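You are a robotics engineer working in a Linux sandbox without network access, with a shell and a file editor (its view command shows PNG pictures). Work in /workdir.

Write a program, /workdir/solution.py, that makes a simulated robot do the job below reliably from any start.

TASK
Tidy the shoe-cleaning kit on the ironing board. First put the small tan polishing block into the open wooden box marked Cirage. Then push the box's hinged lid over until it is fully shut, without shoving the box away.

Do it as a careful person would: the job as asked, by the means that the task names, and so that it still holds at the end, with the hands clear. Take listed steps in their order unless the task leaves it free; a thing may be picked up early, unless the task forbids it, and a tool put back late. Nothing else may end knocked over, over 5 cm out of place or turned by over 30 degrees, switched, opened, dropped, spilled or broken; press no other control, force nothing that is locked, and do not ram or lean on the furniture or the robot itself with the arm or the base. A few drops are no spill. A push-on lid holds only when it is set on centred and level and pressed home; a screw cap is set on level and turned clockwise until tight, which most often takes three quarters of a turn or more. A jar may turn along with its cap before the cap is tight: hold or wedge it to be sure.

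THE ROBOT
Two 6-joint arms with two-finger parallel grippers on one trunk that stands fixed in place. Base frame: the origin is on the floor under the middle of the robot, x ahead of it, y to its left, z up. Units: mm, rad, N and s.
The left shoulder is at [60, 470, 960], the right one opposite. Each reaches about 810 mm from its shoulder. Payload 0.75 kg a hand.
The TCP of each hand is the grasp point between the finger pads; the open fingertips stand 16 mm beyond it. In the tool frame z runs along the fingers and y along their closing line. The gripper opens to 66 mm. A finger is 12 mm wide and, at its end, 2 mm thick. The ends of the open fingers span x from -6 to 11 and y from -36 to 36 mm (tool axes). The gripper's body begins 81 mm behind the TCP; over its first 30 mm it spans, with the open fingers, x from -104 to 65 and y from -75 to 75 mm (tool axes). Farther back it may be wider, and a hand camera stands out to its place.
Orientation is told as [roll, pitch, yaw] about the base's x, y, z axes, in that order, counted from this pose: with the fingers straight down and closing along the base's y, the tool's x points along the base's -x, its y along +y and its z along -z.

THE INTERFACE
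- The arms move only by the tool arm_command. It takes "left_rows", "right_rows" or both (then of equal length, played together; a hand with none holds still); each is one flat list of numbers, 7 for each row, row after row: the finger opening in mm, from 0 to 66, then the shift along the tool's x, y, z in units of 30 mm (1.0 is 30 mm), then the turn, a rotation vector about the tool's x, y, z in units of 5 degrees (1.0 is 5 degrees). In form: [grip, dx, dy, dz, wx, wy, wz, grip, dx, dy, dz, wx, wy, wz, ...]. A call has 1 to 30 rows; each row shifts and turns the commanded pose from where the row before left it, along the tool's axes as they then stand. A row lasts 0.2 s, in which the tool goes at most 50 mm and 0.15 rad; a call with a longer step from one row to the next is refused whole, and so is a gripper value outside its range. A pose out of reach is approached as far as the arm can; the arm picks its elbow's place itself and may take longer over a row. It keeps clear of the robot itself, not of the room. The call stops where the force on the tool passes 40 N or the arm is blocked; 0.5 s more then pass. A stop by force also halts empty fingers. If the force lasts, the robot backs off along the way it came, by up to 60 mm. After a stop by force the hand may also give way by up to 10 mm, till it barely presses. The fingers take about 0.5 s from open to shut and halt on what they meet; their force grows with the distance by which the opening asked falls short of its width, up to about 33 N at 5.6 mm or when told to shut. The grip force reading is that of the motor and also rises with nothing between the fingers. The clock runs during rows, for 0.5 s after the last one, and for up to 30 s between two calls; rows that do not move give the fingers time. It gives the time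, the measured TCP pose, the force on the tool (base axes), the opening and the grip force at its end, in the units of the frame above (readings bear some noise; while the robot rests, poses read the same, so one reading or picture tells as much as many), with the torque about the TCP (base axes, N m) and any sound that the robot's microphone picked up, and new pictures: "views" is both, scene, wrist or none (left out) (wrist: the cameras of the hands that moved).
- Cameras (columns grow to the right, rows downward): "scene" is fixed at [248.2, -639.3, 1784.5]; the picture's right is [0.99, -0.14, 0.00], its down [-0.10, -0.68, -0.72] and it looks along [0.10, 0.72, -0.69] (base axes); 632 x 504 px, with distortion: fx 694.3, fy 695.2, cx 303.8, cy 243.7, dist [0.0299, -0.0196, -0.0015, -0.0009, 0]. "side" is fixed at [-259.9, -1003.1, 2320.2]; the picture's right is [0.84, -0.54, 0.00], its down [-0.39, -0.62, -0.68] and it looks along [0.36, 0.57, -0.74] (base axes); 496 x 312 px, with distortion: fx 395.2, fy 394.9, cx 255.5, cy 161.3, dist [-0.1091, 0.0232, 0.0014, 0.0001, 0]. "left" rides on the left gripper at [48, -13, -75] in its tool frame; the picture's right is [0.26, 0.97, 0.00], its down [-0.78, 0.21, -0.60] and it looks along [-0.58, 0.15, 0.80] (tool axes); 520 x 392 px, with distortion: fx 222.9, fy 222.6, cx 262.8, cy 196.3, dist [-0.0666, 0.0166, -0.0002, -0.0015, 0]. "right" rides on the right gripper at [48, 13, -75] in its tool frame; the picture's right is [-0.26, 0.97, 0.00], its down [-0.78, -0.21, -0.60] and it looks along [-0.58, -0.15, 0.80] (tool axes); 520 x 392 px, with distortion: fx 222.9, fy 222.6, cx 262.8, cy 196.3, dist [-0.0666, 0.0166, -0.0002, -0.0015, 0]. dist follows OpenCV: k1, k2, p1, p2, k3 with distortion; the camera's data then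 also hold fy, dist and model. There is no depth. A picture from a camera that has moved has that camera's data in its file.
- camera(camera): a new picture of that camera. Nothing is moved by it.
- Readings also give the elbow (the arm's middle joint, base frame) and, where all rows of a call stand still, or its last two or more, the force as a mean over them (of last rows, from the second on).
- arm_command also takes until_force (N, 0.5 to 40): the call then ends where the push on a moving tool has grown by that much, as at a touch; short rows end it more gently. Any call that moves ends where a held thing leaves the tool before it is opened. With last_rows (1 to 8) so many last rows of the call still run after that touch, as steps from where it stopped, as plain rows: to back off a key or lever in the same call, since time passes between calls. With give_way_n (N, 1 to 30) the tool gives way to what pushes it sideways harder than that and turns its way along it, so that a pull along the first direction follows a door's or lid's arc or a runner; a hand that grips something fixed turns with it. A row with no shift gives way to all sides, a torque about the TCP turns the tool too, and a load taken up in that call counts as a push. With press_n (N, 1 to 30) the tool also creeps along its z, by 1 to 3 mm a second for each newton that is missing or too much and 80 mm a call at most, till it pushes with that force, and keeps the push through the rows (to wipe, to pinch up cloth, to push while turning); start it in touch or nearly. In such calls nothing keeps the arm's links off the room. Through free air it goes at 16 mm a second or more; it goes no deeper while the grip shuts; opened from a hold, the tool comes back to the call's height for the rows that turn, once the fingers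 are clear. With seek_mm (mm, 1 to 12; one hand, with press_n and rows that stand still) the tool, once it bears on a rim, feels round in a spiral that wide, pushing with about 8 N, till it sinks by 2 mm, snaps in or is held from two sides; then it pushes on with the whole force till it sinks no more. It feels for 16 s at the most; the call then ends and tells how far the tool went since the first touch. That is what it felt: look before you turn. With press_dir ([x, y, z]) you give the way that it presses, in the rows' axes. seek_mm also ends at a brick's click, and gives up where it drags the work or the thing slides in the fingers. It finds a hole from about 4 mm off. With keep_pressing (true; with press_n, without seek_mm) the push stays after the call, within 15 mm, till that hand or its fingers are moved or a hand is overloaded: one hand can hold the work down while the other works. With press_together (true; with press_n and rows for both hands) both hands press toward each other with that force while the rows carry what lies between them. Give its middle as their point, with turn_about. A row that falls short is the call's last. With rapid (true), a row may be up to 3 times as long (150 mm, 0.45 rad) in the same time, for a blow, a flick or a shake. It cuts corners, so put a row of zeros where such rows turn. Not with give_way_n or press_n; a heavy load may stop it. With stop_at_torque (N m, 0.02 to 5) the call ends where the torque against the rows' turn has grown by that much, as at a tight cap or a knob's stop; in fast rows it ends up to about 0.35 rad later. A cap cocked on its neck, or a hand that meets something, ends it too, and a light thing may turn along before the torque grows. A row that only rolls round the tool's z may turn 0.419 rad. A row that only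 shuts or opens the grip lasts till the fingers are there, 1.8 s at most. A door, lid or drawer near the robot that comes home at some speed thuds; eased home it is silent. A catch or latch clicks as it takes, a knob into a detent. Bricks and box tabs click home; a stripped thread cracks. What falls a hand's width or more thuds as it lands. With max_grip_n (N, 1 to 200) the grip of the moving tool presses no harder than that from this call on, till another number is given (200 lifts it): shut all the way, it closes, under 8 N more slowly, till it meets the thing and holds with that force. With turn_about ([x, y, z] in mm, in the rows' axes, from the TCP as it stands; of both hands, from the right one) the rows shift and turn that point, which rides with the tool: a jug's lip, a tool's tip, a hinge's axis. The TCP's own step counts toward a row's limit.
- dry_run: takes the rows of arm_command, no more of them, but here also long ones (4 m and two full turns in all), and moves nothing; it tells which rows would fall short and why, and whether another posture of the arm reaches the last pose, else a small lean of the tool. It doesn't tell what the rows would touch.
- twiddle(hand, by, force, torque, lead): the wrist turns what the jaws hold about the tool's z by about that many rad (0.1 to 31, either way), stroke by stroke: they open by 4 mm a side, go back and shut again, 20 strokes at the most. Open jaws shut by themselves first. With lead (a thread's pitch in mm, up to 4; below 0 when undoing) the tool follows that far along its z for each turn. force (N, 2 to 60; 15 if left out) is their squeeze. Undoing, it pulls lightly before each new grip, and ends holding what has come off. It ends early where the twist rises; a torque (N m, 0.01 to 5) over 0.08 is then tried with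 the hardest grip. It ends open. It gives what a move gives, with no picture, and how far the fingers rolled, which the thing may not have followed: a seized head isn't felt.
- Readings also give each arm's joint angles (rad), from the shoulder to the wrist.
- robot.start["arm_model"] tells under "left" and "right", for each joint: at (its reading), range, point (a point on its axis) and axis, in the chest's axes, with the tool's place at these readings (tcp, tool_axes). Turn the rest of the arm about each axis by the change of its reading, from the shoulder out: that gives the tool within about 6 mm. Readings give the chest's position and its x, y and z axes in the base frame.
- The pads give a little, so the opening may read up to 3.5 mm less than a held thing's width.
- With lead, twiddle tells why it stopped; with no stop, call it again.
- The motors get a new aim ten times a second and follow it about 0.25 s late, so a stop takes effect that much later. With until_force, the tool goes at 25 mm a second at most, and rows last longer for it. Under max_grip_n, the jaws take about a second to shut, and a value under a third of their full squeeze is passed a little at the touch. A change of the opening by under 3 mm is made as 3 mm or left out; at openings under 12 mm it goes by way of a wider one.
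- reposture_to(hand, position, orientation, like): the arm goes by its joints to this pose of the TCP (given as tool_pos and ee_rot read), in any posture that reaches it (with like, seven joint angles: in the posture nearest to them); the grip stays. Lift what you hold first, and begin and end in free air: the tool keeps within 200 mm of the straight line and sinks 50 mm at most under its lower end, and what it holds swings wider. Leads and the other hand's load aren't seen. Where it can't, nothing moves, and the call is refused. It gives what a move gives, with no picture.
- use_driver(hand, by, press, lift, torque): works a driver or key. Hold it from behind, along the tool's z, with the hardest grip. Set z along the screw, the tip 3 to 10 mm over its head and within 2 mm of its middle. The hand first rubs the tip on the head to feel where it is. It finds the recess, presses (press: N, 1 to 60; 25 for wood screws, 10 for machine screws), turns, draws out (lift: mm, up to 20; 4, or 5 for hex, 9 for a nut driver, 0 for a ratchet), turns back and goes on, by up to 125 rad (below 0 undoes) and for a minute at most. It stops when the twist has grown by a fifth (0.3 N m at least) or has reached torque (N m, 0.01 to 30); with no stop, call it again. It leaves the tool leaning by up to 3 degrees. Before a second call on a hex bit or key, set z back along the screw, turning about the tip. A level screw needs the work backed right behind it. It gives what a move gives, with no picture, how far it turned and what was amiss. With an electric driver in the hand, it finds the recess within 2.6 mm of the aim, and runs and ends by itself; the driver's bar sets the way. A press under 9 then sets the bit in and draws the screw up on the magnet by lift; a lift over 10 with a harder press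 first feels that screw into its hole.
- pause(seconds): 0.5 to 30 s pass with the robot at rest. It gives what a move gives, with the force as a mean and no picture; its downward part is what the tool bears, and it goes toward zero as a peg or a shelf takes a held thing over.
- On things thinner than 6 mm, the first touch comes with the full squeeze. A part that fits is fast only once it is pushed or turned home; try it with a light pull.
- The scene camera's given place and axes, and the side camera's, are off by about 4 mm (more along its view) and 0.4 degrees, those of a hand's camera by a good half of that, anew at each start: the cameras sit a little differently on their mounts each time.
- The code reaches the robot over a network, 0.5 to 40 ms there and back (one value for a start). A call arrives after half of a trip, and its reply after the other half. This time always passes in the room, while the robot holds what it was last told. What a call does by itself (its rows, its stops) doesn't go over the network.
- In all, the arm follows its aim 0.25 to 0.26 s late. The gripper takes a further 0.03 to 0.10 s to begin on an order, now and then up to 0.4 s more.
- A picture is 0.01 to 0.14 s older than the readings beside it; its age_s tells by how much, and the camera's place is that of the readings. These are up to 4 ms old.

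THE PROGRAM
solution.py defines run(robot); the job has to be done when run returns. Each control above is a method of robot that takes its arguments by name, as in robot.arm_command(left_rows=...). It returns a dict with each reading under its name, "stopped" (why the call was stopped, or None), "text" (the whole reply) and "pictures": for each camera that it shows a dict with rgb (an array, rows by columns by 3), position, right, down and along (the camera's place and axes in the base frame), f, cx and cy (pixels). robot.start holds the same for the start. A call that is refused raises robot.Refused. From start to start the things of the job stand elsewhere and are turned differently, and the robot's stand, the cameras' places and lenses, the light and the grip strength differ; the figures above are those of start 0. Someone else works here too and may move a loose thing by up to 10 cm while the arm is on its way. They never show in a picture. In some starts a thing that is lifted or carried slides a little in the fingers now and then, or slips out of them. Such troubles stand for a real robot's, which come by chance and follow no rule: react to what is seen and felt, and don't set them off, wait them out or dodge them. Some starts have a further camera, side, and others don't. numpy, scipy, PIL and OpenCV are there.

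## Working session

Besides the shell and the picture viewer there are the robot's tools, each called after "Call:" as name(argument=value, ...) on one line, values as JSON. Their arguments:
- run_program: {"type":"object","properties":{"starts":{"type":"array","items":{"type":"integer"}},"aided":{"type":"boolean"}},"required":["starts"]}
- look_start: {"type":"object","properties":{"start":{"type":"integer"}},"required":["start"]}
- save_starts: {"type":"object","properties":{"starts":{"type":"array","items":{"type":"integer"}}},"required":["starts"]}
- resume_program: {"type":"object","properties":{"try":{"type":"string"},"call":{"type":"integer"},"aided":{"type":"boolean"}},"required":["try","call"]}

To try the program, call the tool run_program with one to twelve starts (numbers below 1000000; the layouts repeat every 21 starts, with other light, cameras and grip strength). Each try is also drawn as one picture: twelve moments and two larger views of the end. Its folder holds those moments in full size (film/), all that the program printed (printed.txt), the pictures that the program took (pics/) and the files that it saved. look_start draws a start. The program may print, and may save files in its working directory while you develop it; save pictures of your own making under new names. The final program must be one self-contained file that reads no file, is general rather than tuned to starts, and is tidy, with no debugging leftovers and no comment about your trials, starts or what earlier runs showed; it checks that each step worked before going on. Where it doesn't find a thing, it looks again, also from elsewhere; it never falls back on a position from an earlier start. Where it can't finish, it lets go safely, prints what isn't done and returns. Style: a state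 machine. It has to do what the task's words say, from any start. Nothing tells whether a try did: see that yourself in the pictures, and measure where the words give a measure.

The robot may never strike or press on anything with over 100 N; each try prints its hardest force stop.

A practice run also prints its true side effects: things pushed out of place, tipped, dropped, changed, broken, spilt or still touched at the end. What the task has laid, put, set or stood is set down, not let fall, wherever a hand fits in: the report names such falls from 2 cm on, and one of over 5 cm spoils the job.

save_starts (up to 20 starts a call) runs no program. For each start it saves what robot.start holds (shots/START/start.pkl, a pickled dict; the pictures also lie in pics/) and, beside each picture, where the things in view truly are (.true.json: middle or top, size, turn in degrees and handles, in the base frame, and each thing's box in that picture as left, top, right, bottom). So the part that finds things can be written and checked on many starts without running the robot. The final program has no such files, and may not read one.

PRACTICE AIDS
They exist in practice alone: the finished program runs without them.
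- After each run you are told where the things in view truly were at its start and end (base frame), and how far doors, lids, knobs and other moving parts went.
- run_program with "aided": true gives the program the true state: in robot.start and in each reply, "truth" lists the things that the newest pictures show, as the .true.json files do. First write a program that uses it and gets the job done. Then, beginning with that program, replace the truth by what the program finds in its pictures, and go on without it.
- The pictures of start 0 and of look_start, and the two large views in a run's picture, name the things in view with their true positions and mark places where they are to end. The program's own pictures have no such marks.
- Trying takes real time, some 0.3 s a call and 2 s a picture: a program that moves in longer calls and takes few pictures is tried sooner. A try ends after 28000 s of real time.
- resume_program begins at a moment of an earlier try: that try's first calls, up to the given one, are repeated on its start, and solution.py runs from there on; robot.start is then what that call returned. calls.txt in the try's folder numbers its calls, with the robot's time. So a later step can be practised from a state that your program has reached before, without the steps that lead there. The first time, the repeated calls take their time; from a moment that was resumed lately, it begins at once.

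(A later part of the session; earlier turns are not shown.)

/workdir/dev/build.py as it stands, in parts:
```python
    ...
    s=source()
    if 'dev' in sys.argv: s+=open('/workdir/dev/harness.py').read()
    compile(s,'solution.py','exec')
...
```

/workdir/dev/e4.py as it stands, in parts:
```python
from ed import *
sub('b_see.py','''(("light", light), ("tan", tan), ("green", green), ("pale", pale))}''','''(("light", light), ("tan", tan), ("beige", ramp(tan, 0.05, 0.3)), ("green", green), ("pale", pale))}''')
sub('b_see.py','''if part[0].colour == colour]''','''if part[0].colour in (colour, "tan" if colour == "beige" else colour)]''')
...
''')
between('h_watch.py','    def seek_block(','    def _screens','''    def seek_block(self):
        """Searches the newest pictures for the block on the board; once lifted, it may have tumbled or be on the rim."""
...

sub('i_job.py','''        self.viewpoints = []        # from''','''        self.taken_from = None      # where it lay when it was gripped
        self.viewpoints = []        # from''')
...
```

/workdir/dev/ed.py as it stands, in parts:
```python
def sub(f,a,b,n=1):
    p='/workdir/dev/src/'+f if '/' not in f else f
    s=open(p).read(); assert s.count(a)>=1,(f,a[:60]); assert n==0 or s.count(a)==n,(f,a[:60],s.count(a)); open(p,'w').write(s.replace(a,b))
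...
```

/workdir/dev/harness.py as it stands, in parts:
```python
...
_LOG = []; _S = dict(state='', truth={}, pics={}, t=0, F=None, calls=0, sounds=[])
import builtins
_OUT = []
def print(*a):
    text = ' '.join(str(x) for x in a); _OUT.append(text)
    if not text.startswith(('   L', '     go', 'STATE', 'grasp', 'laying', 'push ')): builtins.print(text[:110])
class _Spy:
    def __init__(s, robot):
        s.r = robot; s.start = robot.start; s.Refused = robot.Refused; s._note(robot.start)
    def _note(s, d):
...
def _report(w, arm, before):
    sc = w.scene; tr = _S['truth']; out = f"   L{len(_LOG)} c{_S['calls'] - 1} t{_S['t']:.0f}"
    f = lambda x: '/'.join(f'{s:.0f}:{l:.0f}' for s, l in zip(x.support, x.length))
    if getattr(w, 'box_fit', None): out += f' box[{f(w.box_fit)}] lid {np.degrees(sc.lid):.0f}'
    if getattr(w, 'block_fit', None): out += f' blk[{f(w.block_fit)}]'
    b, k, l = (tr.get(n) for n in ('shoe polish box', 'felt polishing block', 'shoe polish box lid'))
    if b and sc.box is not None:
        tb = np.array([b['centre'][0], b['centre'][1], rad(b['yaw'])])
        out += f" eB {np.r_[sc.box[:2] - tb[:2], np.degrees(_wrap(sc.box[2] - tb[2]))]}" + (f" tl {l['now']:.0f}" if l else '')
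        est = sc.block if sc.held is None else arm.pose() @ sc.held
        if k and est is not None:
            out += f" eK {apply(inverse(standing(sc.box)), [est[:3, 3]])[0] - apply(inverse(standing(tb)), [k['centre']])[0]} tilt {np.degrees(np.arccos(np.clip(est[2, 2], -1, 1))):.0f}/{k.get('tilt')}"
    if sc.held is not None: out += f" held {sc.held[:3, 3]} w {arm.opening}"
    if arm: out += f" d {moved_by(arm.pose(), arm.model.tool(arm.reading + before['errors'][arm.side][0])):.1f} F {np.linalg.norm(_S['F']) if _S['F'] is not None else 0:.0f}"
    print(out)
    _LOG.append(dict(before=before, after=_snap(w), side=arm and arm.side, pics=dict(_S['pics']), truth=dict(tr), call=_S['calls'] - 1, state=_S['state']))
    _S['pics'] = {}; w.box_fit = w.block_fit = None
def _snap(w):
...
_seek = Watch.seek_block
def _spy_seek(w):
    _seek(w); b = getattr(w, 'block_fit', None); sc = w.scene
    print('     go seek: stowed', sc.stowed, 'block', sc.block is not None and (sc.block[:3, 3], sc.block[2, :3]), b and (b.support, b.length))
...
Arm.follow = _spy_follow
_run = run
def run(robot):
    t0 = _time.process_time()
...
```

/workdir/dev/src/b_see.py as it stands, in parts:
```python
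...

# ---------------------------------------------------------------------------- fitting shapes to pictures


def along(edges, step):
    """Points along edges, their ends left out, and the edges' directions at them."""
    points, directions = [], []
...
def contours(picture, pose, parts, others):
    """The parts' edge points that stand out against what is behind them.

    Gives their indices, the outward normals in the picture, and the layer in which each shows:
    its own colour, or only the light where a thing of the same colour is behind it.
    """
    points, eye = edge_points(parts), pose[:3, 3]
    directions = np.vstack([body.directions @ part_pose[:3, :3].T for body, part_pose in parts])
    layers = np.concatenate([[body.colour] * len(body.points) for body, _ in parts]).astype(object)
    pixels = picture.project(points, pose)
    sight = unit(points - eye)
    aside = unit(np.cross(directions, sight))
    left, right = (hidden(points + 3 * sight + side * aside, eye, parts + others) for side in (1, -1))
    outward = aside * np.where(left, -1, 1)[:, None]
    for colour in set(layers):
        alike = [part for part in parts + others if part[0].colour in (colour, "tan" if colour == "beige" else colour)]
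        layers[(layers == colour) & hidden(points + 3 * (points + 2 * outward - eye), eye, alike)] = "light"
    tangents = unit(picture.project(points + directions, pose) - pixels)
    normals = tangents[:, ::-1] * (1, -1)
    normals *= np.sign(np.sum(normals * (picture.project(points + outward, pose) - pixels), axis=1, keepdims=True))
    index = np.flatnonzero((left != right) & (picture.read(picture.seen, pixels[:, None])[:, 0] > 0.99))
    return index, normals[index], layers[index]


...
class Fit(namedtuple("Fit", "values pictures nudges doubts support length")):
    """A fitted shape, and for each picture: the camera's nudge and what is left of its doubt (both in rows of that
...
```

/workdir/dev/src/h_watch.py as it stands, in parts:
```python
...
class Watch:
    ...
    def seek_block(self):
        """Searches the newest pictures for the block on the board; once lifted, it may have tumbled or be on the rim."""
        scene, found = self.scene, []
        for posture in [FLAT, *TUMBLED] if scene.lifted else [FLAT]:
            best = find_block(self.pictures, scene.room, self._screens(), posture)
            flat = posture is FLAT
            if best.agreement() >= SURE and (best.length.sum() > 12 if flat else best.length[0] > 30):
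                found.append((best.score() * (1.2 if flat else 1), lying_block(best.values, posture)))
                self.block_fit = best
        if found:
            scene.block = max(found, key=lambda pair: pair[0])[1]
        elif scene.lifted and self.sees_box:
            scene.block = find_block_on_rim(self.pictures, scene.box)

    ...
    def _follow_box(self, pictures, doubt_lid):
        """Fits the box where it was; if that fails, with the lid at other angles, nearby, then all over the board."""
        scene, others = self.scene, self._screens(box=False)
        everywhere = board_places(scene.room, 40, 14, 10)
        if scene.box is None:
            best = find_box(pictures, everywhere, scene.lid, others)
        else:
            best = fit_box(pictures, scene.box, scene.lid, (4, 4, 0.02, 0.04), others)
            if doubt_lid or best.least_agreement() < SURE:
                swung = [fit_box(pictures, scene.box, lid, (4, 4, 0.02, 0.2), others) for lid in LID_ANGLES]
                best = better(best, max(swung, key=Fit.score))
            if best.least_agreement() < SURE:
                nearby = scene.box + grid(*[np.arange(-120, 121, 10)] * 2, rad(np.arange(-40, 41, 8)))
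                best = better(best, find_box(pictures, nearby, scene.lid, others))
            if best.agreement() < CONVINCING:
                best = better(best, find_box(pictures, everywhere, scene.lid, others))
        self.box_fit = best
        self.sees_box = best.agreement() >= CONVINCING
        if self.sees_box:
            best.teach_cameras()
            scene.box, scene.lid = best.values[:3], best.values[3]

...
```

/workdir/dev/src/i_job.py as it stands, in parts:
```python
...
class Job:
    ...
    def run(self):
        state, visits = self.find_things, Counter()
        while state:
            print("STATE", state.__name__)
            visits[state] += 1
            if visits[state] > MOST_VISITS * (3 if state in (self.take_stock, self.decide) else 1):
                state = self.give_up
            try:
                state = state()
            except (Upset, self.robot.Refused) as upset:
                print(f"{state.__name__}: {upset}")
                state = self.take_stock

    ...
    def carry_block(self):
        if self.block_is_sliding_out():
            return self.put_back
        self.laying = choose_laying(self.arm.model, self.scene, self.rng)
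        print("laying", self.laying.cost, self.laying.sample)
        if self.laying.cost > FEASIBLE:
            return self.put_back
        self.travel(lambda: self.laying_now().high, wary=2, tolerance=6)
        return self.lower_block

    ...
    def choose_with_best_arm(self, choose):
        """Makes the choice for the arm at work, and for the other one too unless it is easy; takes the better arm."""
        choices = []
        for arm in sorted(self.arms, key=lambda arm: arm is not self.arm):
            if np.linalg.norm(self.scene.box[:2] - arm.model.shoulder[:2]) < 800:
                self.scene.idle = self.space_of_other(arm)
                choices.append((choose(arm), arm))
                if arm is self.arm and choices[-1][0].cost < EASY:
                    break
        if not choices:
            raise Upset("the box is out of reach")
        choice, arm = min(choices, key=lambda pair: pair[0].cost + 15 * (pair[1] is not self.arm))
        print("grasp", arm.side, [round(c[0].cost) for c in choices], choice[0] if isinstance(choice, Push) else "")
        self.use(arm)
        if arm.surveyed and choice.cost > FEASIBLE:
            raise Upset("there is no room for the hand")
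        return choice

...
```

```bash
cd /workdir/dev; cat src/e_plan.py src/f_poses.py
```

```text
# ---------------------------------------------------------------------------- paths

JOINT_SWEEP = np.array([450.0, 450, 380, 130, 200, 90])     # mm that the hand travels per radian
DOWN = np.diag([-1.0, 1, -1])                               # the tool's axes with the fingers straight down
UNREACHED = 1e4
STRAINED_ELBOW = 0.9        # with the elbow straighter than this, the joints' friction reads as a large force

Obstacle = namedtuple("Obstacle", "cuboid margin")
Fence = namedtuple("Fence", "cuboid margin")                # an obstacle for the held block alone


def travel(q):
    """The length of each step of a path (or of many paths), in mm."""
    return np.linalg.norm(np.diff(q, axis=-2) * JOINT_SWEEP, axis=-1)


def resampled(path, count):
    done = np.r_[0, np.cumsum(travel(path) + 1e-9)]
    return np.array([np.interp(np.linspace(0, done[-1], count), done, joint) for joint in path.T]).T


def pinch(gap):
    """The cost of a gap, given in margins: it grows steeply as the gap closes."""
    return np.exp(1 - np.maximum(gap, 0)) * (1 - np.minimum(gap, 0))


def crowding_of(gaps):
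    """The cost of each row of gaps, with a high price on the least one once it is under half a margin."""
    return pinch(gaps).sum(axis=1) + 100 * np.maximum(0.5 - gaps.min(axis=1), 0)


class Space:
    """One arm, with its hand in a given state, among obstacles."""

    def __init__(self, model, obstacles, opening, held=None):
        self.model, self.obstacles = model, obstacles
        self.links, self.rest, self.radii = model.body(opening, held)
        self.spared = np.zeros((len(obstacles), 1, len(self.radii)))
        self.spared[[isinstance(one, Fence) for one in obstacles], :, :-len(BLOCK_SPHERES)] = 1000

    def centres(self, q):
        moves = self.model.links(q)
        centres = np.empty((len(moves), len(self.rest), 3))
        for link in set(self.links):
            centres[:, self.links == link] = apply(moves[:, link], self.rest[self.links == link])
        return centres

    def gaps(self, centres):
        """Each sphere's gap to each obstacle, in that obstacle's margins."""
        return self.spared + [(cuboid.distances(centres) - self.radii) / margin for cuboid, margin in self.obstacles]

    def clearance(self, q):
        """For each posture, the least gap in mm."""
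        centres = self.centres(q)
        return np.min([cuboid.distances(centres) - self.radii for cuboid, _ in self.obstacles], axis=(0, 2))

    def crowding(self, q):
        gaps = (self.gaps(self.centres(part)) for part in np.array_split(q, 1 + len(q) // 300))
        return np.concatenate([crowding_of(np.moveaxis(gap, 1, 0).reshape(gap.shape[1], -1)) for gap in gaps])

    def rate(self, poses):
        """Postures for tool poses, and their costs: crowding, nearness to the joints' limits, and strain."""
        q, excess = self.model.solve(poses)
        cost = UNREACHED * (1 + excess)
        low, high = self.model.bounds()
        reached = excess == 0
        if reached.any():
            slack = np.minimum(q - low, high - q)[reached]
            cost[reached] = np.minimum(self.crowding(q[reached]), UNREACHED / 2) + 3 * np.exp(-slack / 0.1).sum(axis=1)
            cost[reached] += 60 * np.maximum(STRAINED_ELBOW - q[reached, 2], 0) ** 2
        return q, cost

    def _allowance(self, ends):
        """For each obstacle and sphere, how much of the margin the path's ends themselves already use up."""
        return np.maximum(1 - self.gaps(self.centres(ends)).min(axis=1, keepdims=True), 0)

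    def _slacks(self, q, allowance):
        """Each posture's least gap, in margins."""
        return np.concatenate([(self.gaps(self.centres(part)) + allowance).min(axis=(0, 2))
                               for part in np.array_split(q, 1 + len(q) // 300)])

    def slack(self, path, allowance):
        return self._slacks(resampled(path, 3 + int(travel(path).sum() / 5)), allowance).min()

    def _path_cost(self, path, allowance):
        """Length weighted by crowding, with a term that keeps the path even and smooth, and its gradient."""
        centres = self.centres(path)
        gaps = self.gaps(centres)
        intrusions = np.maximum(1.1 - gaps - allowance, 0)
        crowding, push = 1 + (pinch(gaps) + 40 * intrusions ** 2).sum(axis=(0, 2)), np.zeros_like(centres)
        for (cuboid, margin), gap, intrusion in zip(self.obstacles, gaps, intrusions):
            if gap.min() < 8:
                push -= cuboid.ways_out(centres) * (np.exp(1 - np.maximum(gap, 0)) + 80 * intrusion)[..., None] / margin
        axes, points = self.model.hinges(self.model.links(path))
        carried = np.float64(self.links >= np.arange(6)[:, None])
        torques = np.sum(axes * (carried @ np.cross(centres, push) - np.cross(points, carried @ push)), axis=-1)

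        steps = np.diff(path, axis=0) * JOINT_SWEEP
        lengths, bends = np.sqrt(np.sum(steps ** 2, axis=1) + 0.01), np.diff(steps, axis=0)
        means, stiffness = (crowding[1:] + crowding[:-1]) / 2, 0.05 * len(path)
        by_step = steps * (means / lengths)[:, None] - 2 * stiffness * np.diff(np.pad(bends, ((1, 1), (0, 0))), axis=0)
        gradient = (torques * np.convolve(lengths, (0.5, 0.5))[:, None]
                    - np.diff(np.pad(by_step, ((1, 1), (0, 0))), axis=0) * JOINT_SWEEP)
        return means @ lengths + stiffness * np.sum(bends ** 2), gradient

    def _bent(self, path, allowance, most):
        """The cheapest path that stays within so many mm of this one."""
        path = resampled(path, int(np.clip(travel(path).sum() / 14, 5, 50)))

        def cost(inner):
            path[1:-1] = inner.reshape(-1, 6) / JOINT_SWEEP
            value, gradient = self._path_cost(path, allowance)
            return value, (gradient[1:-1] / JOINT_SWEEP).ravel()

        low, high = (np.clip(bound, path - most / JOINT_SWEEP, path + most / JOINT_SWEEP) for bound in self.model.bounds())
        start, low, high = ((q[1:-1] * JOINT_SWEEP).ravel() for q in (path, np.minimum(low, path), np.maximum(high, path)))
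        cost(minimize(cost, start, jac=True, method="L-BFGS-B", bounds=list(zip(low, high)),
                      options={"maxiter": 50, "ftol": 1e-4}).x)
        return path

    def route(self, start, goal, rng, hint, least_slack):
        """A path that keeps the margins, or at least this share of them, else None. The hint is tried first."""
        ends = np.array([start, goal])
        allowance, best, best_slack = self._allowance(ends), None, least_slack
        for path in self._guesses(ends, allowance, rng, hint):
            slack = self.slack(path, allowance)
            for most in (8, 20, 30, 30, 30):
                bent = self._bent(path, allowance, most)
                bent_slack = self.slack(bent, allowance)
                if bent_slack < min(slack, 0.9):
                    break
                path, slack = bent, bent_slack
            if slack > 0.9:
                return path
            if slack > best_slack:
                best, best_slack = path, slack
        return best

    def _guesses(self, ends, allowance, rng, hint):
        if hint is not None:
            yield hint + np.linspace(ends[0] - hint[0], ends[1] - hint[-1], len(hint))
        if travel(ends)[0] < 150 or self.slack(ends, allowance) > 1:
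            yield ends
        for least_slack in (0.95, 0.65):
            path = self._explore(ends, allowance, least_slack, rng)
            if path is not None:
                yield self._shortened(path, allowance, least_slack)

    def _explore(self, ends, allowance, least_slack, rng, rays=40):
        """Grows a tree of clear, straight steps from each end; gives the path where they meet, or None."""
        trees, parents = [ends[:1], ends[1:]], [[0], [0]]
        for turn_of in np.arange(160) % 2:
            tree, other = trees[turn_of], trees[1 - turn_of]
            finder = cKDTree(tree * JOINT_SWEEP)
            meeting = np.argsort(finder.query(other * JOINT_SWEEP)[0] * rng.uniform(1, 2, len(other)))[:rays // 4]
            strays = rng.normal(0, rng.uniform(20, 160, (rays, 1)), (rays, 6)) / JOINT_SWEEP
            wandering = tree[rng.integers(len(tree), size=rays)] + strays
            aims = np.vstack([other[meeting], np.clip(wandering, *self.model.bounds())])
            lengths, sources = finder.query(aims * JOINT_SWEEP)
            tips, done, going = tree[sources], np.zeros(len(aims)), np.arange(len(aims))
            while len(going):
                shares = np.minimum((done[going] + np.arange(5, 21, 5)[:, None]) / (lengths[going] + 1e-6), 1)[..., None]
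                q = tree[sources[going]] * (1 - shares) + aims[going] * shares
                clear = np.all(self._slacks(q.reshape(-1, 6), allowance).reshape(4, -1) > least_slack, axis=0)
                going = going[clear]
                tips[going], done[going] = q[-1, clear], done[going] + 20
                going = going[done[going] < lengths[going]]
            for ray in np.flatnonzero(done[:len(meeting)] >= lengths[:len(meeting)]):
                halves = [branch(tree, parents[turn_of], sources[ray]), branch(other, parents[1 - turn_of], meeting[ray])]
                return np.vstack([halves[turn_of][::-1], halves[1 - turn_of]])
            trees[turn_of] = np.vstack([tree, tips[done > 0]])
            parents[turn_of] += list(sources[done > 0])
        return None

    def _shortened(self, path, allowance, least_slack):
        path, kept = np.vstack([np.linspace(*step, 2, endpoint=False) for step in zip(path, path[1:])] + [path[-1]]), [0]
        while kept[-1] < len(path) - 1:
            kept.append(next((end for end in range(len(path) - 1, kept[-1] + 1, -2)
                              if self.slack(path[[kept[-1], end]], allowance) > least_slack), kept[-1] + 1))
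        return path[kept]


def branch(tree, parents, node):
    """The postures from a node back to the tree's root."""
    nodes = [node]
    while nodes[-1]:
        nodes.append(parents[nodes[-1]])
    return tree[nodes]


def evolve(cost, low, high, rng, near=None, size=70, rounds=60):
    """The cheapest sample that differential evolution finds between the bounds, and its cost.

    With near, it searches only around that sample.
    """
    low, high = np.array(low, float), np.array(high, float)
    samples = rng.uniform(low, high, (20 * size, len(low)))
    if near is not None:
        samples, rounds = np.vstack([near, near + 0.05 * (samples[:size] - near)]), rounds // 4
    costs = cost(samples)
    samples, costs = samples[np.argsort(costs)[:size]], np.sort(costs)[:size]
    for _ in range(rounds):
        leaders = samples[rng.choice(np.argsort(costs)[:size // 5], size)]
        steps = leaders - samples + samples[rng.permutation(size)] - samples[rng.permutation(size)]
        steps *= rng.uniform(0.4, 0.9, (size, 1)) * (rng.random(steps.shape) < 0.85)
        trials = np.clip(samples + steps, (samples + low) / 2, (samples + high) / 2)
        trial_costs = cost(trials)
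        better = trial_costs < costs
        samples[better], costs[better] = trials[better], trial_costs[better]
    return samples[costs.argmin()], costs.min()


# ---------------------------------------------------------------------------- key poses

BOX_MARGIN, BLOCK_MARGIN, BOARD_MARGIN, FURNITURE_MARGIN = 5.0, 3.0, 4.0, 14.0
GRASP_DEPTH = 23.0      # how far the fingertips reach below the block's top
SIGHT = unit([-0.3, 0, 0.95])       # tool axes: the middle of the hand camera's clear view
QUARTER_TURNS = np.round(Rotation.create_group("O").as_matrix())


class Scene:
    """Where the things are, as far as is known.

    room and box are places (x, y, yaw), lid is an angle, block is its pose while it lies and held its pose in the
    hand while it is carried. What is not known is None. idle is the space that the resting arm takes.
    lifted tells that the block has been gripped at some time, stowed that it has been seen in the box.
    """

    def __init__(self):
        self.room = self.box = self.block = self.held = self.idle = None
        self.lid, self.lifted, self.stowed = LID_OPEN, False, False

    def block_is_lost(self):
        return self.block is None and self.held is None and not self.stowed

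    def furniture(self, wary=1.0):
        room = standing(self.room)
        found = [Obstacle(part.at(room), FURNITURE_MARGIN * wary ** 0.3) for part in FURNITURE]
        found += [Obstacle(part.at(room), BOARD_MARGIN * wary) for part in (BOARD, IRON_REST)]
        return found + [Obstacle(part, FURNITURE_MARGIN) for part in (ROBOT_TABLE, self.idle) if part is not None]

    def fence_sets(self):
        """Fences, the strictest set first, that keep a held block low and over the board."""
        *sides, above = (Fence(part.at(standing(self.room)), 10.0) for part in OFF_THE_BOARD + [HIGH_OVER_BOARD])
        return [] if self.held is None else [sides + [above], sides]

    def box_parts(self, wary=1.0, hollow=False, lid=True):
        if self.box is None:
            return [Obstacle(ANYWHERE_ON_BOARD.at(standing(self.room)), BOX_MARGIN)]
        parts = BOX_WALLS if hollow else [BOX_BODY]
        if lid:
            parts = parts + [part.at(lid_frame(self.lid)) for part in (LID, LID_TAB)]
        return [Obstacle(part.at(standing(self.box)), BOX_MARGIN * wary) for part in parts]

    def loose_things(self, wary=1.0, hollow=False, block=True):
        found = self.box_parts(wary, hollow)
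        if block and self.block is not None:
            found.append(Obstacle(Cuboid(self.block, BLOCK_HALF), BLOCK_MARGIN * wary))
        return found

    def obstacles(self, wary=1.0, hollow=False, block=True):
        return self.furniture(wary) + self.loose_things(wary, hollow, block)


def leaning(samples):
    """Rotations for rows of (yaw, lean about x, lean about y)."""
    return turn(samples[:, 1:2] * X + samples[:, 2:3] * Y) @ turn(samples[:, :1] * Z)


def squared(rotations):
    """The nearest rotations by whole quarter turns."""
    return QUARTER_TURNS[np.argmax(np.einsum("...ij,kij->...k", rotations, QUARTER_TURNS), axis=-1)]


def height_of(rotations):
    """How far the block's middle lies over its lowest point."""
    return np.abs(rotations[..., 2, :]) @ BLOCK_HALF


def sweep(q, other):
    return np.linalg.norm((q - other) * JOINT_SWEEP, axis=-1)


def choose_view(space, targets, screens, near, tried, rng):
    """A posture, close to near, in which the hand camera sees the targets from a new side, and its cost.

    screens are the (body, pose) pairs that may hide targets; tried are the places it has looked from.
    """
    camera, middle = space.model.camera, targets.mean(axis=0)

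    def rate(samples):
        rotations = leaning(samples) @ DOWN
        eyes = middle + samples[:, 4:6] @ (X, Y) - samples[:, 3:4] * (rotations @ SIGHT)
        poses = frame(rotations, eyes - rotations @ camera)
        q, cost = space.rate(poses)
        x, y, z = np.moveaxis(apply(inverse(poses), targets) - camera, -1, 0)
        outside = np.maximum(np.abs(np.arctan2(-x, z) - 0.3) - 0.22, 0) + np.maximum(np.abs(np.arctan2(y, z)) - 0.5, 0)
        unseen = hidden(np.tile(targets, (len(eyes), 1)), np.repeat(eyes, len(targets), axis=0), screens)
        cost += 60 * np.mean(outside + unseen.reshape(outside.shape), axis=1) + sweep(q, near) / 100
        cost += ((samples[:, 3] - 250) / 60) ** 2
        return q, cost + sum(30 * np.exp(-np.sum((eyes - eye) ** 2, axis=1) / 120 ** 2) for eye in tried)

    sample, cost = evolve(lambda samples: rate(samples)[1], (-np.pi, -1.1, -1.1, 180, -90, -90),
                          (np.pi, 1.1, 1.1, 480, 90, 90), rng, rounds=30)
    return rate(sample[None])[0][0], cost


def grips(block):
    """The ways to take the block from above: the tool's axes in the block's frame, and the free length."""
    axis = np.abs(block[2, :3]).argmax()
    up = np.eye(3)[axis] * np.sign(block[2, axis])
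    for closing in (Y, Z):
        if not closing @ up:
            for side in (-1, 1):
                axes = np.array([np.cross(side * closing, -up), side * closing, -up]).T
                yield axes, np.abs(axes[:, 0]) @ BLOCK_HALF


def held_poses(axes, samples):
    """The block's poses in the hand for rows of (shift along the block, pitch of the hand)."""
    top = np.abs(axes[:, 2]) @ BLOCK_HALF
    tips = samples[:, :1] * axes[:, 0] + (GRASP_DEPTH - top - 6 * np.abs(np.sin(samples[:, 1:2]))) * axes[:, 2]
    return inverse(frame(axes @ turn(samples[:, 1:2] * Y), tips) @ shifted(z=-FINGER_TIP))


class Placing:
    """Rates ways to lay the block into the box, with the fingers closing along the box's length.

    A sample is (x, y, yaw, lean x, lean y) of the block in the box's frame, the gap under it,
    and the shift and lean (x, y, lean x, lean y) of the hand where it enters over the rim.
    """

    LOW = np.array([-45, -25, -0.6, -0.6, -0.6, 1, -35, -30, -0.8, -0.8])
    HIGH = np.array([45, 25, 0.6, 0.6, 0.6, 25, 35, 30, 0.8, 0.8])
    FACINGS = (np.pi / 2, -np.pi / 2)
    STAGES = np.array([0, 0.3, 0.55, 0.8, 1])[:, None, None]

    def __init__(self, model, scene, facing):
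        self.model, self.box, self.facing = model, standing(scene.box), facing
        self.space = Space(model, scene.obstacles(hollow=True, block=False), GRIP_RELEASE)
        self.around = scene.box_parts(hollow=True)

    def poses(self, samples, held):
        """The tool's poses at the box's floor and over its rim, and how far the block's middle falls."""
        posture = DOWN @ squared(held[..., :3, :3])
        lying = leaning(samples[:, 2:5] + self.facing * X) @ posture
        fall = height_of(lying) + samples[:, 5] - height_of(posture)
        low = frame(lying, np.c_[samples[:, :2], BOX_WALL + height_of(lying) + samples[:, 5]])
        over = turn(samples[:, 8:9] * X + samples[:, 9:10] * Y) @ lying
        high = frame(over, np.c_[samples[:, :2] + samples[:, 6:8], BOX_HEIGHT + 18 + height_of(over)])
        return self.box @ low @ inverse(held), self.box @ high @ inverse(held), fall

    def rate(self, samples, held):
        """Postures at the box's floor and over its rim, and the costs."""
        low, high, fall = self.poses(samples, held)
        (q_low, cost_low), (q_high, cost_high) = self.space.rate(low), self.space.rate(high)
        cost = cost_low + 0.4 * cost_high + (fall / 7) ** 2 + np.maximum(fall - 14, 0) * 4
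        good = np.flatnonzero(cost < 1000)
        cost[cost >= 1000] += 1000
        if len(good):
            q = (q_low[good] + self.STAGES * (q_high - q_low)[good]).reshape(-1, 6)
            blocks = self.model.tool(q) @ np.tile(np.broadcast_to(held, low.shape)[good], (len(self.STAGES), 1, 1))
            centres = apply(blocks, BLOCK_SPHERES[:, :3])
            crowding = crowding_of(np.hstack([(cuboid.distances(centres) - BLOCK_SPHERES[:, 3]) / margin
                                              for cuboid, margin in self.around]))
            crowding[len(good):-len(good)] += self.space.crowding(q[len(good):-len(good)])
            cost[good] += 0.4 * np.minimum(crowding.reshape(-1, len(good)).sum(axis=0), 1000)
            cost[good] += sweep(q_high, q_low)[good] / 100
        return q_low, q_high, cost


Grasp = namedtuple("Grasp", "held cost")
Laying = namedtuple("Laying", "facing sample low high cost")
Push = namedtuple("Push", "sample path cost")


def cheapest(choices):
    return min(choices, key=lambda choice: choice.cost)


def persist(search, good_enough):
    """Repeats a search, which may get caught in a poor choice, while its result is within reach but dear."""
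    best = search()
    for _ in range(3):
        if good_enough < best.cost < 1000:
            best = cheapest([best, search()])
    return best


def choose_grasp(model, scene, rng):
    """The block's pose in the hand that serves best both to take it and to lay it into the box."""
    space, options = Space(model, scene.obstacles(block=False), GRIP_OPEN), list(grips(scene.block))

    def choose(placing):
        def rate(samples):
            helds = np.array([held_poses(axes, samples[:, :2] * (length, 1)) for axes, length in options])
            q, costs = (np.array(part) for part in zip(*[space.rate(scene.block @ inverse(held)) for held in helds]))
            _, q_high, cost = placing.rate(samples[:, 2:], helds[0])
            costs = costs + sweep(q, q_high) / 150
            return (helds[costs.argmin(axis=0), np.arange(len(samples))],
                    costs.min(axis=0) + cost + 8 * samples[:, 0] ** 2 + 3 * samples[:, 1] ** 2)

        sample, cost = evolve(lambda samples: rate(samples)[1], np.r_[-0.45, -0.6, Placing.LOW],
                              np.r_[0.45, 0.6, Placing.HIGH], rng)
        return Grasp(rate(sample[None])[0][0], cost)

    return persist(lambda: cheapest(choose(Placing(model, scene, facing)) for facing in Placing.FACINGS), 24)


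def choose_laying(model, scene, rng, like=None):
    """How to lay the block, as it is held, into the box; with like, close to that earlier choice."""
    def choose(facing, near=None):
        placing = Placing(model, scene, facing)
        sample, cost = evolve(lambda samples: placing.rate(samples, scene.held)[2], Placing.LOW, Placing.HIGH, rng, near)
        low, high, _ = placing.rate(sample[None], scene.held)
        return Laying(facing, sample, low[0], high[0], cost)

    if like:
        return choose(like.facing, like.sample)
    return persist(lambda: cheapest(choose(facing) for facing in Placing.FACINGS), 18)


def choose_setting_down(model, scene, near, rng):
    """A posture that sets the held block down on a free part of the board close to near, and its cost."""
    space, room = Space(model, scene.obstacles(), GRIP_OPEN, scene.held), standing(scene.room)
    posture = DOWN @ squared(scene.held[:3, :3])

    def rate(samples):
        blocks = room @ frame(turn(samples[:, 2:] * Z) @ posture, samples * (X + Y) + (height_of(posture) + 2) * Z)
        q, cost = space.rate(blocks @ inverse(scene.held))
        return q, cost + np.linalg.norm(blocks[:, :3, 3] - near, axis=1) / 10

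    sample, cost = evolve(lambda samples: rate(samples)[1], (-135, -750, -np.pi), (135, -55, np.pi), rng)
    return rate(sample[None])[0][0], cost


class Pushing:
    """Rates ways to push the lid over with one finger of the open hand on its outer face.

    A sample is the fingertip's place on the lid (along the hinge, from the hinge), the hand's (yaw, lean x, lean y)
    at the first touch, the share of the lid's turn that the hand follows, and by its sign the finger.
    """

    LOW, HIGH = (-78, 65, -np.pi, -1.6, -1.6, -0.3, -1), (78, 108, np.pi, 1.6, 1.6, 1, 1)
    RUN_UP, DRAW_BACK = 16.0, 45.0

    def __init__(self, model, scene):
        self.box = standing(scene.box)
        self.space = Space(model, scene.furniture(wary=2) + scene.box_parts(wary=2, lid=False), GRIP_OPEN)
        self.fingers = hand_spheres(GRIP_OPEN, model.camera[1])[:FINGER_SPHERES]
        end = LID_FALLS - rad(17) if scene.lid > LID_FALLS else 0
        self.angles = np.r_[scene.lid, np.linspace(scene.lid, end, 5), end]

    def poses(self, samples, pushers):
        """The tool's poses (stages x samples), and how far the tip stands off the lid where a flank pushes it."""
        lids = self.box @ lid_frame(self.angles)[:, None]
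        turned = turn(np.multiply.outer(self.angles[0] - self.angles, samples[:, 5:6]) * self.box[:3, 0])
        rotations = np.swapaxes(lids[..., :3, :3], -1, -2) @ turned @ leaning(samples[:, 2:5]) @ DOWN
        local = frame(rotations, samples[:, :3] * (1, -1, 0)) @ frame(origin=-self.fingers[pushers.argmax(axis=1), :3])
        centres, radii = apply(local, self.fingers[:, :3]), self.fingers[:, 3]
        over = pushers & np.all(LID.beyond(centres)[1][..., :2] < radii[:, None], axis=-1)
        standoff = np.max(np.where(over, radii - centres[..., 2], 0), axis=-1)
        local[..., 2, 3] += LID_THICK + standoff
        local[0, :, 2, 3] += self.RUN_UP
        local[-1] = local[-1] @ shifted(z=-self.DRAW_BACK)
        return lids @ local, standoff

    def rate(self, samples):
        """Postures (stages x samples) and costs."""
        pushers = np.outer(samples[:, 6], self.fingers[:, 1]) >= 0
        poses, standoff = self.poses(samples, pushers)
        q, cost = (part.reshape(standoff.shape + part.shape[1:]) for part in self.space.rate(poses.reshape(-1, 4, 4)))
        cost = cost.max(axis=0) + cost.mean(axis=0) + sweep(q[1:], q[:-1]).sum(axis=0) / 100
        cost += (standoff.max(axis=0) / 10) ** 2 + 3 * (samples[:, 0] / 70) ** 4 + ((samples[:, 1] - 93) / 12) ** 2
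        good = np.flatnonzero(cost < 1000)
        cost[cost >= 1000] += 1000
        for stage, angle in enumerate(self.angles if len(good) else []):
            centres = self.space.centres(q[stage, good])
            gaps = self._lid_gaps(centres, angle)
            if stage:
                gaps[:, :FINGER_SPHERES] += 99 * pushers[good]
            cost[good] += 0.3 * crowding_of(gaps)
            for fallen in (0.7, 0.4) if angle < LID_FALLS + rad(10) else ():
                gaps = self._lid_gaps(centres, angle * fallen)
                cost[good] += 0.1 * crowding_of(gaps[:, FINGER_SPHERES:]) + 0.3 * (gaps.min(axis=1) < 1)
        return q, cost

    def _lid_gaps(self, centres, angle):
        lid = self.box @ lid_frame(angle)
        return (np.minimum(LID.at(lid).distances(centres), LID_TAB.at(lid).distances(centres)) - self.space.radii) / 6


def choose_push(model, scene, near, rng, like=None):
    """How to push the lid, starting close to the posture near; with like, as in that earlier choice."""
    pushing = Pushing(model, scene)

    def rate(samples):
        q, costs = pushing.rate(samples)
        return q, costs + sweep(q[0], near) / 200

    def choose():
        sample = like.sample if like else evolve(lambda samples: rate(samples)[1], Pushing.LOW, Pushing.HIGH, rng)[0]
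        q, costs = rate(sample[None])
        return Push(sample, q[:, 0], costs[0])

    return choose() if like else persist(choose, 14)
```

```bash
cd /workdir/dev; cat t_drop.py; cat ed.py; cat lib.py; cat t_sum.py; cat brief.sh; ls /workdir /workdir/runs 2>/dev/null | head -40
```

```text
from t_plan import *
def pick_cost(m,scene):
    sp=Space(m,scene.obstacles(block=False),GRIP_OPEN); S=grid(np.linspace(-.45,.45,5),np.linspace(-.6,.6,9))
    return min(sp.rate(scene.block@inverse(held_poses(a,S*(l,1))))[1].min() for a,l in grips(scene.block))
cases=[]
for s in eval(sys.argv[1]):
    st,scene=scene_of(s); res=[]
    for side in ('left','right'):
        m=ArmModel(st,side); m.side=side
        if np.linalg.norm(scene.box[:2]-m.shoulder[:2])<800: res.append((m,choose_grasp(m,scene,rng)))
    m,g=min(res,key=lambda r:r[1].cost)
    qg=m.solve((shifted(z=25)@scene.block@inverse(g.held))[None])[0][0]
    scene.held=g.held; scene.block=None
    L=choose_laying(m,scene,rng)
    for f in scene.fence_sets()+[[]]:
        r=Space(m,scene.obstacles(2)+f,49,g.held).route(qg,L.high,rng,None,.85 if f else .55)
        if r is not None: break
    out=''; scene.held=None
    for K in m.tool(resampled(r,20))@g.held:
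        place=np.r_[K[:2,3]+rng.normal(0,8,2),np.arctan2(K[1,0],K[0,0])+rng.normal(0,.3)]; scene.block=lying_block(place,np.eye(3))
        gap=(BOX_BODY.at(standing(scene.box)).distances(apply(scene.block,BLOCK_SPHERES[:,:3]))-7).min()
        if gap<0: out+=' B' if BOX_BODY.at(standing(scene.box)).distances(scene.block[None,:3,3])[0]<0 else ' r'; continue
        c=min(pick_cost(mm,scene) for mm,_ in res); out+=' .' if c<100 else ' X%.0f'%gap
        cases.append((s,m.side,place,gap,c))
    print(s,out,flush=True)
pickle.dump(cases,open('drop%s.pkl'%sys.argv[2],'wb'))
def sub(f,a,b,n=1):
    p='/workdir/dev/src/'+f if '/' not in f else f
    s=open(p).read(); assert s.count(a)>=1,(f,a[:60]); assert n==0 or s.count(a)==n,(f,a[:60],s.count(a)); open(p,'w').write(s.replace(a,b))
def between(f,a,b,new):
    p='/workdir/dev/src/'+f if '/' not in f else f
    s=open(p).read(); i=s.index(a); j=s.index(b,i) if b else len(s); open(p,'w').write(s[:i]+new+s[j:])
import pickle,sys,time
from build import source
exec(source(globals().get('FILES','abcd'))); exec(open('/workdir/dev/truth.py').read())
from common import load
from mont import montage
np.set_printoptions(precision=1,suppress=True,linewidth=200)
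DOWN=np.diag([-1.,1,-1])
def tool_of(d,side): return frame(Rotation.from_euler('xyz',d[side+'_ee_rot']).as_matrix()@DOWN,d[side+'_tool_pos'])
def show(pic,data,pose,parts,S=1,col=(0,255,0),others=()):
    lens=np.array([[data['f'],0,data['cx']],[0,data['fy'],data['cy']],[0,0,1]]); ideal=lens.copy(); ideal[:2,2]=pic.centre
    maps=cv2.initUndistortRectifyMap(lens,np.array(data['dist'],float),None,ideal,pic.size,cv2.CV_32FC1)
    im=cv2.remap(data['rgb'],*maps,cv2.INTER_LINEAR); im[...,2][pic.seen==0]=np.maximum(im[...,2][pic.seen==0],90)
    im=cv2.resize(im,None,fx=S,fy=S,interpolation=cv2.INTER_CUBIC)
    if not parts: return im
    ix,nn,ly=contours(pic,pose,parts,list(others)); P=edge_points(parts)[ix]
    for (u,v),l in zip((pic.project(P,pose)+.5)*S-.5,ly):
        cv2.circle(im,(int(u*4),int(v*4)),4,(0,255,255) if l=='light' else col,-1,cv2.LINE_AA,2)
    return im
def robot_spheres(st,d):
    out=[]
    for side in ('left','right'):
        m=ArmModel(st,side); links,cen,r=m.body(d[side+'_grip_width']); L=m.links(np.array(d[side+'_joint angles'])[m.joints])[0,links]
        out.append(np.c_[(L[:,:3,:3]@cen[...,None])[...,0]+L[:,:3,3],r+12])
    return np.vstack(out)
FS=[2.5,2.5,2.5,.003,.003,.003]
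def fixed_pics(st,d,names):
    sp=robot_spheres(st,d)
    return [Picture(d['pictures'][n],Camera(FS),lambda e,n=n:nudged(given_pose(d['pictures'][n]),e),sp) for n in names if n in d['pictures']]
def wrap(a,p=2*np.pi): return (a+p/2)%p-p/2
def hand_pic(st,d,side,cam=None):
    cam=cam or Camera((.012,.012,.012,.045,.035,.05))
    m=ArmModel(st,side); q=np.array(d[side+'_joint angles'])[m.joints]; tool=m.tool(q+cam.error)
    h=hand_spheres(d[side+'_grip_width'],m.camera[1])[:30]; sp=np.c_[apply(tool,h[:,:3]),h[:,3]+3]
    mount=inverse(m.tool(q))@given_pose(d['pictures'][side])
    return Picture(d['pictures'][side],cam,lambda e:m.tool(q+e)@mount,sp)
from rep import *
import os,re
for p in sorted(glob.glob('/workdir/runs/'+sys.argv[1]+'_*')):
    G=log(os.path.basename(p)); Ls=G['looks']; txt=open(p+'/dev.txt').read()
    B=[L['truth']['shoe polish box'] for L in Ls if 'shoe polish box' in L['truth']]
    out=os.path.basename(p)[9:]+' side%d'%('side' in G['start']['pictures'])
    if B:
        b=B[-1]; k=Ls[-1]['truth']['felt polishing block']
        out+=' blk in box %s tilt %s'%(apply(inverse(standing([*b['centre'][:2],rad(b['yaw'])])),[k['centre']])[0].round().astype(int).tolist(),k['tilt'])
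        out+=' box moves '+str([(i,round(float(np.linalg.norm(np.subtract(B[i]['centre'],B[i-1]['centre'])))),B[i]['yaw']-B[i-1]['yaw']) for i in range(1,len(B)) if B[i]['centre']!=B[i-1]['centre'] or B[i]['yaw']!=B[i-1]['yaw']])
    print(out,'inside',re.findall(r'go inside (\S+)',txt),'arms',''.join(s[0] for s in re.findall(r'grasp (\w+)',txt)),'pushes',txt.count('STATE push_lid'))
# brief.sh RUN [from] [to] : condensed log
cat /workdir/runs/$1*/dev.txt | grep -v '^     go [0-9]' | sed 's/box\[[^]]*\]//; s/eB \[[^]]*\]//; s/ lid \([0-9-]*\)/ l\1/; s/array//g; s/  */ /g; s/the commanded pose.*//' | cut -c1-150 | awk '/^STATE/{printf "[%s]",$2; next} {print}' | sed -n "${2:-1},${3:-999}p"
/workdir:
dev
pics
runs
shots
solution.py
start0

/workdir/runs:
003_start23
004_start16
005_start0
005_start10
005_start14
005_start19
005_start3
005_start9
006_start2
007_start0
007_start10
007_start13
007_start14
007_start19
007_start20
007_start3
007_start9
008_start100
008_start101
008_start102
008_start103
008_start104
008_start105
008_start106
008_start107
008_start108
008_start109
008_start110
008_start115
009_start106
009_start107
```

```bash
cd /workdir/dev; cp -r src src_v4; cat > e5.py <<'EOF'
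from ed import *
sub('b_see.py','''        alike = [part for part in parts + others if part[0].colour in (colour, "tan" if colour == "beige" else colour)]
''','''        alike = [part for part in parts + others if part[0].colour in SHOWING_IN[colour]]
''')
sub('b_see.py','''# ---------------------------------------------------------------------------- fitting shapes to pictures

''','''# ---------------------------------------------------------------------------- fitting shapes to pictures

SHOWING_IN = {"tan": ["tan"], "beige": ["beige", "tan"], "green": ["green"], "pale": ["pale"]}  # layer: colours

''')
sub('h_watch.py','''                self.block_fit = best
        if found:''','''        if found:''')
sub('h_watch.py','''        self.box_fit = best
''','')
sub('h_watch.py','''        self.block_fit = best
''','',0)
sub('i_job.py','''            print("STATE", state.__name__)
''','')
sub('i_job.py','''        print("laying", self.laying.cost, self.laying.sample)
''','')
sub('i_job.py','''        print("grasp", arm.side, [round(c[0].cost) for c in choices], choice[0] if isinstance(choice, Push) else "")
''','')
H='/workdir/dev/harness.py'
sub(H,'''_run = run
''','''import functools
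def _spy_state(name):
    inner = getattr(Job, name)
    @functools.wraps(inner)
    def outer(job):
        print('STATE', name); _S['state'] = name; _S['job'] = job
        try: return inner(job)
        finally:
            if name == 'plan_grasp' and job.grasp: print('grasp', job.arm.side, round(job.grasp.cost))
            if name == 'plan_push' and job.push: print('grasp', job.arm.side, round(job.push.cost), job.push.sample)
            if name == 'carry_block' and job.laying: print('laying', round(job.laying.cost), job.laying.sample)
    setattr(Job, name, outer)
for _n in 'find_things take_stock back_off decide look_around survey plan_grasp reach_block take_block carry_block lower_block release_block put_back plan_push reach_lid push_lid check_lid finish give_up'.split(): _spy_state(_n)
_teach = Fit.teach_cameras
def _spy_teach(f):
    _teach(f); _S['box_fit' if len(f.values) == 4 else 'block_fit'] = f
Fit.teach_cameras = _spy_teach
_run = run
''')
sub(H,"if getattr(w, 'box_fit', None): out += f' box[{f(w.box_fit)}] lid","if _S.get('box_fit'): out += f' box[{f(_S[\"box_fit\"])}] lid")
sub(H,"if getattr(w, 'block_fit', None): out += f' blk[{f(w.block_fit)}]'","if _S.get('block_fit'): out += f' blk[{f(_S[\"block_fit\"])}]'")
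sub(H,"w.box_fit = w.block_fit = None","_S['box_fit'] = _S['block_fit'] = None")
sub(H,"_seek(w); b = getattr(w, 'block_fit', None); sc = w.scene","_seek(w); b = None; sc = w.scene")
sub(H,"s.r = robot; s.start = robot.start;","s.r = robot; s.start = robot.start; NO_SIDE and s.start['pictures'].pop('side', None);")
sub(H,"import builtins\n","import builtins\nNO_SIDE = True\n")
EOF
python e5.py; python build.py dev; grep -n "block_fit\|box_fit" src/*; awk 'length>120 {print FILENAME": "FNR": "length}' src/*; python -m pyflakes /workdir/solution.py 2>&1 | head; cat fake.py | head -30
```

```text
src/a_head.py: 149: 124
src/c_find.py: 7: 129
src/c_find.py: 16: 121
src/c_find.py: 95: 125
src/e_plan.py: 117: 123
src/e_plan.py: 118: 123
src/e_plan.py: 164: 121
src/e_plan.py: 171: 122
src/e_plan.py: 178: 121
src/f_poses.py: 204: 121
src/g_arm.py: 81: 122
src/h_watch.py: 65: 121
src/i_job.py: 183: 128
src/i_job.py: 288: 122
python3.13: No module named pyflakes
# dry test of the control flow: a fake robot that follows its commands exactly and returns the start pictures
import sys; sys.path.insert(0,'/workdir'); from common import load
exec(open('/workdir/solution.py').read())
st,th=load(int(sys.argv[1]))
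class R:
    start=st
    class Refused(Exception): pass
    def __init__(s): s.m={k:ArmModel(st,k) for k in('left','right')}; s.p={k:m.tool(m.rest) for k,m in s.m.items()}; s.n=0
    def camera(s,camera):
        s.n+=1
        if s.n>4: raise SystemExit
        return {'pictures':{camera:st['pictures'][camera]}}
    def arm_command(s,**kw):
        (k,rows),=kw.items(); k=k[:-5]; rows=np.array(rows).reshape(-1,7)
        assert np.linalg.norm(rows[:,1:4],axis=1).max()*30<50 and np.linalg.norm(rows[:,4:],axis=1).max()*rad(5)<.15
        for r in rows: s.p[k]=s.p[k]@frame(turn(r[4:]*rad(5)),r[1:4]*30)
        q=s.m[k].solve(s.p[k][None])[0][0]; d=dict(st); d['pictures']={}; d[k+'_joint angles']=np.insert(q,2,0); d['stopped']=None; print(len(rows),'rows'); return d
run(R())
```

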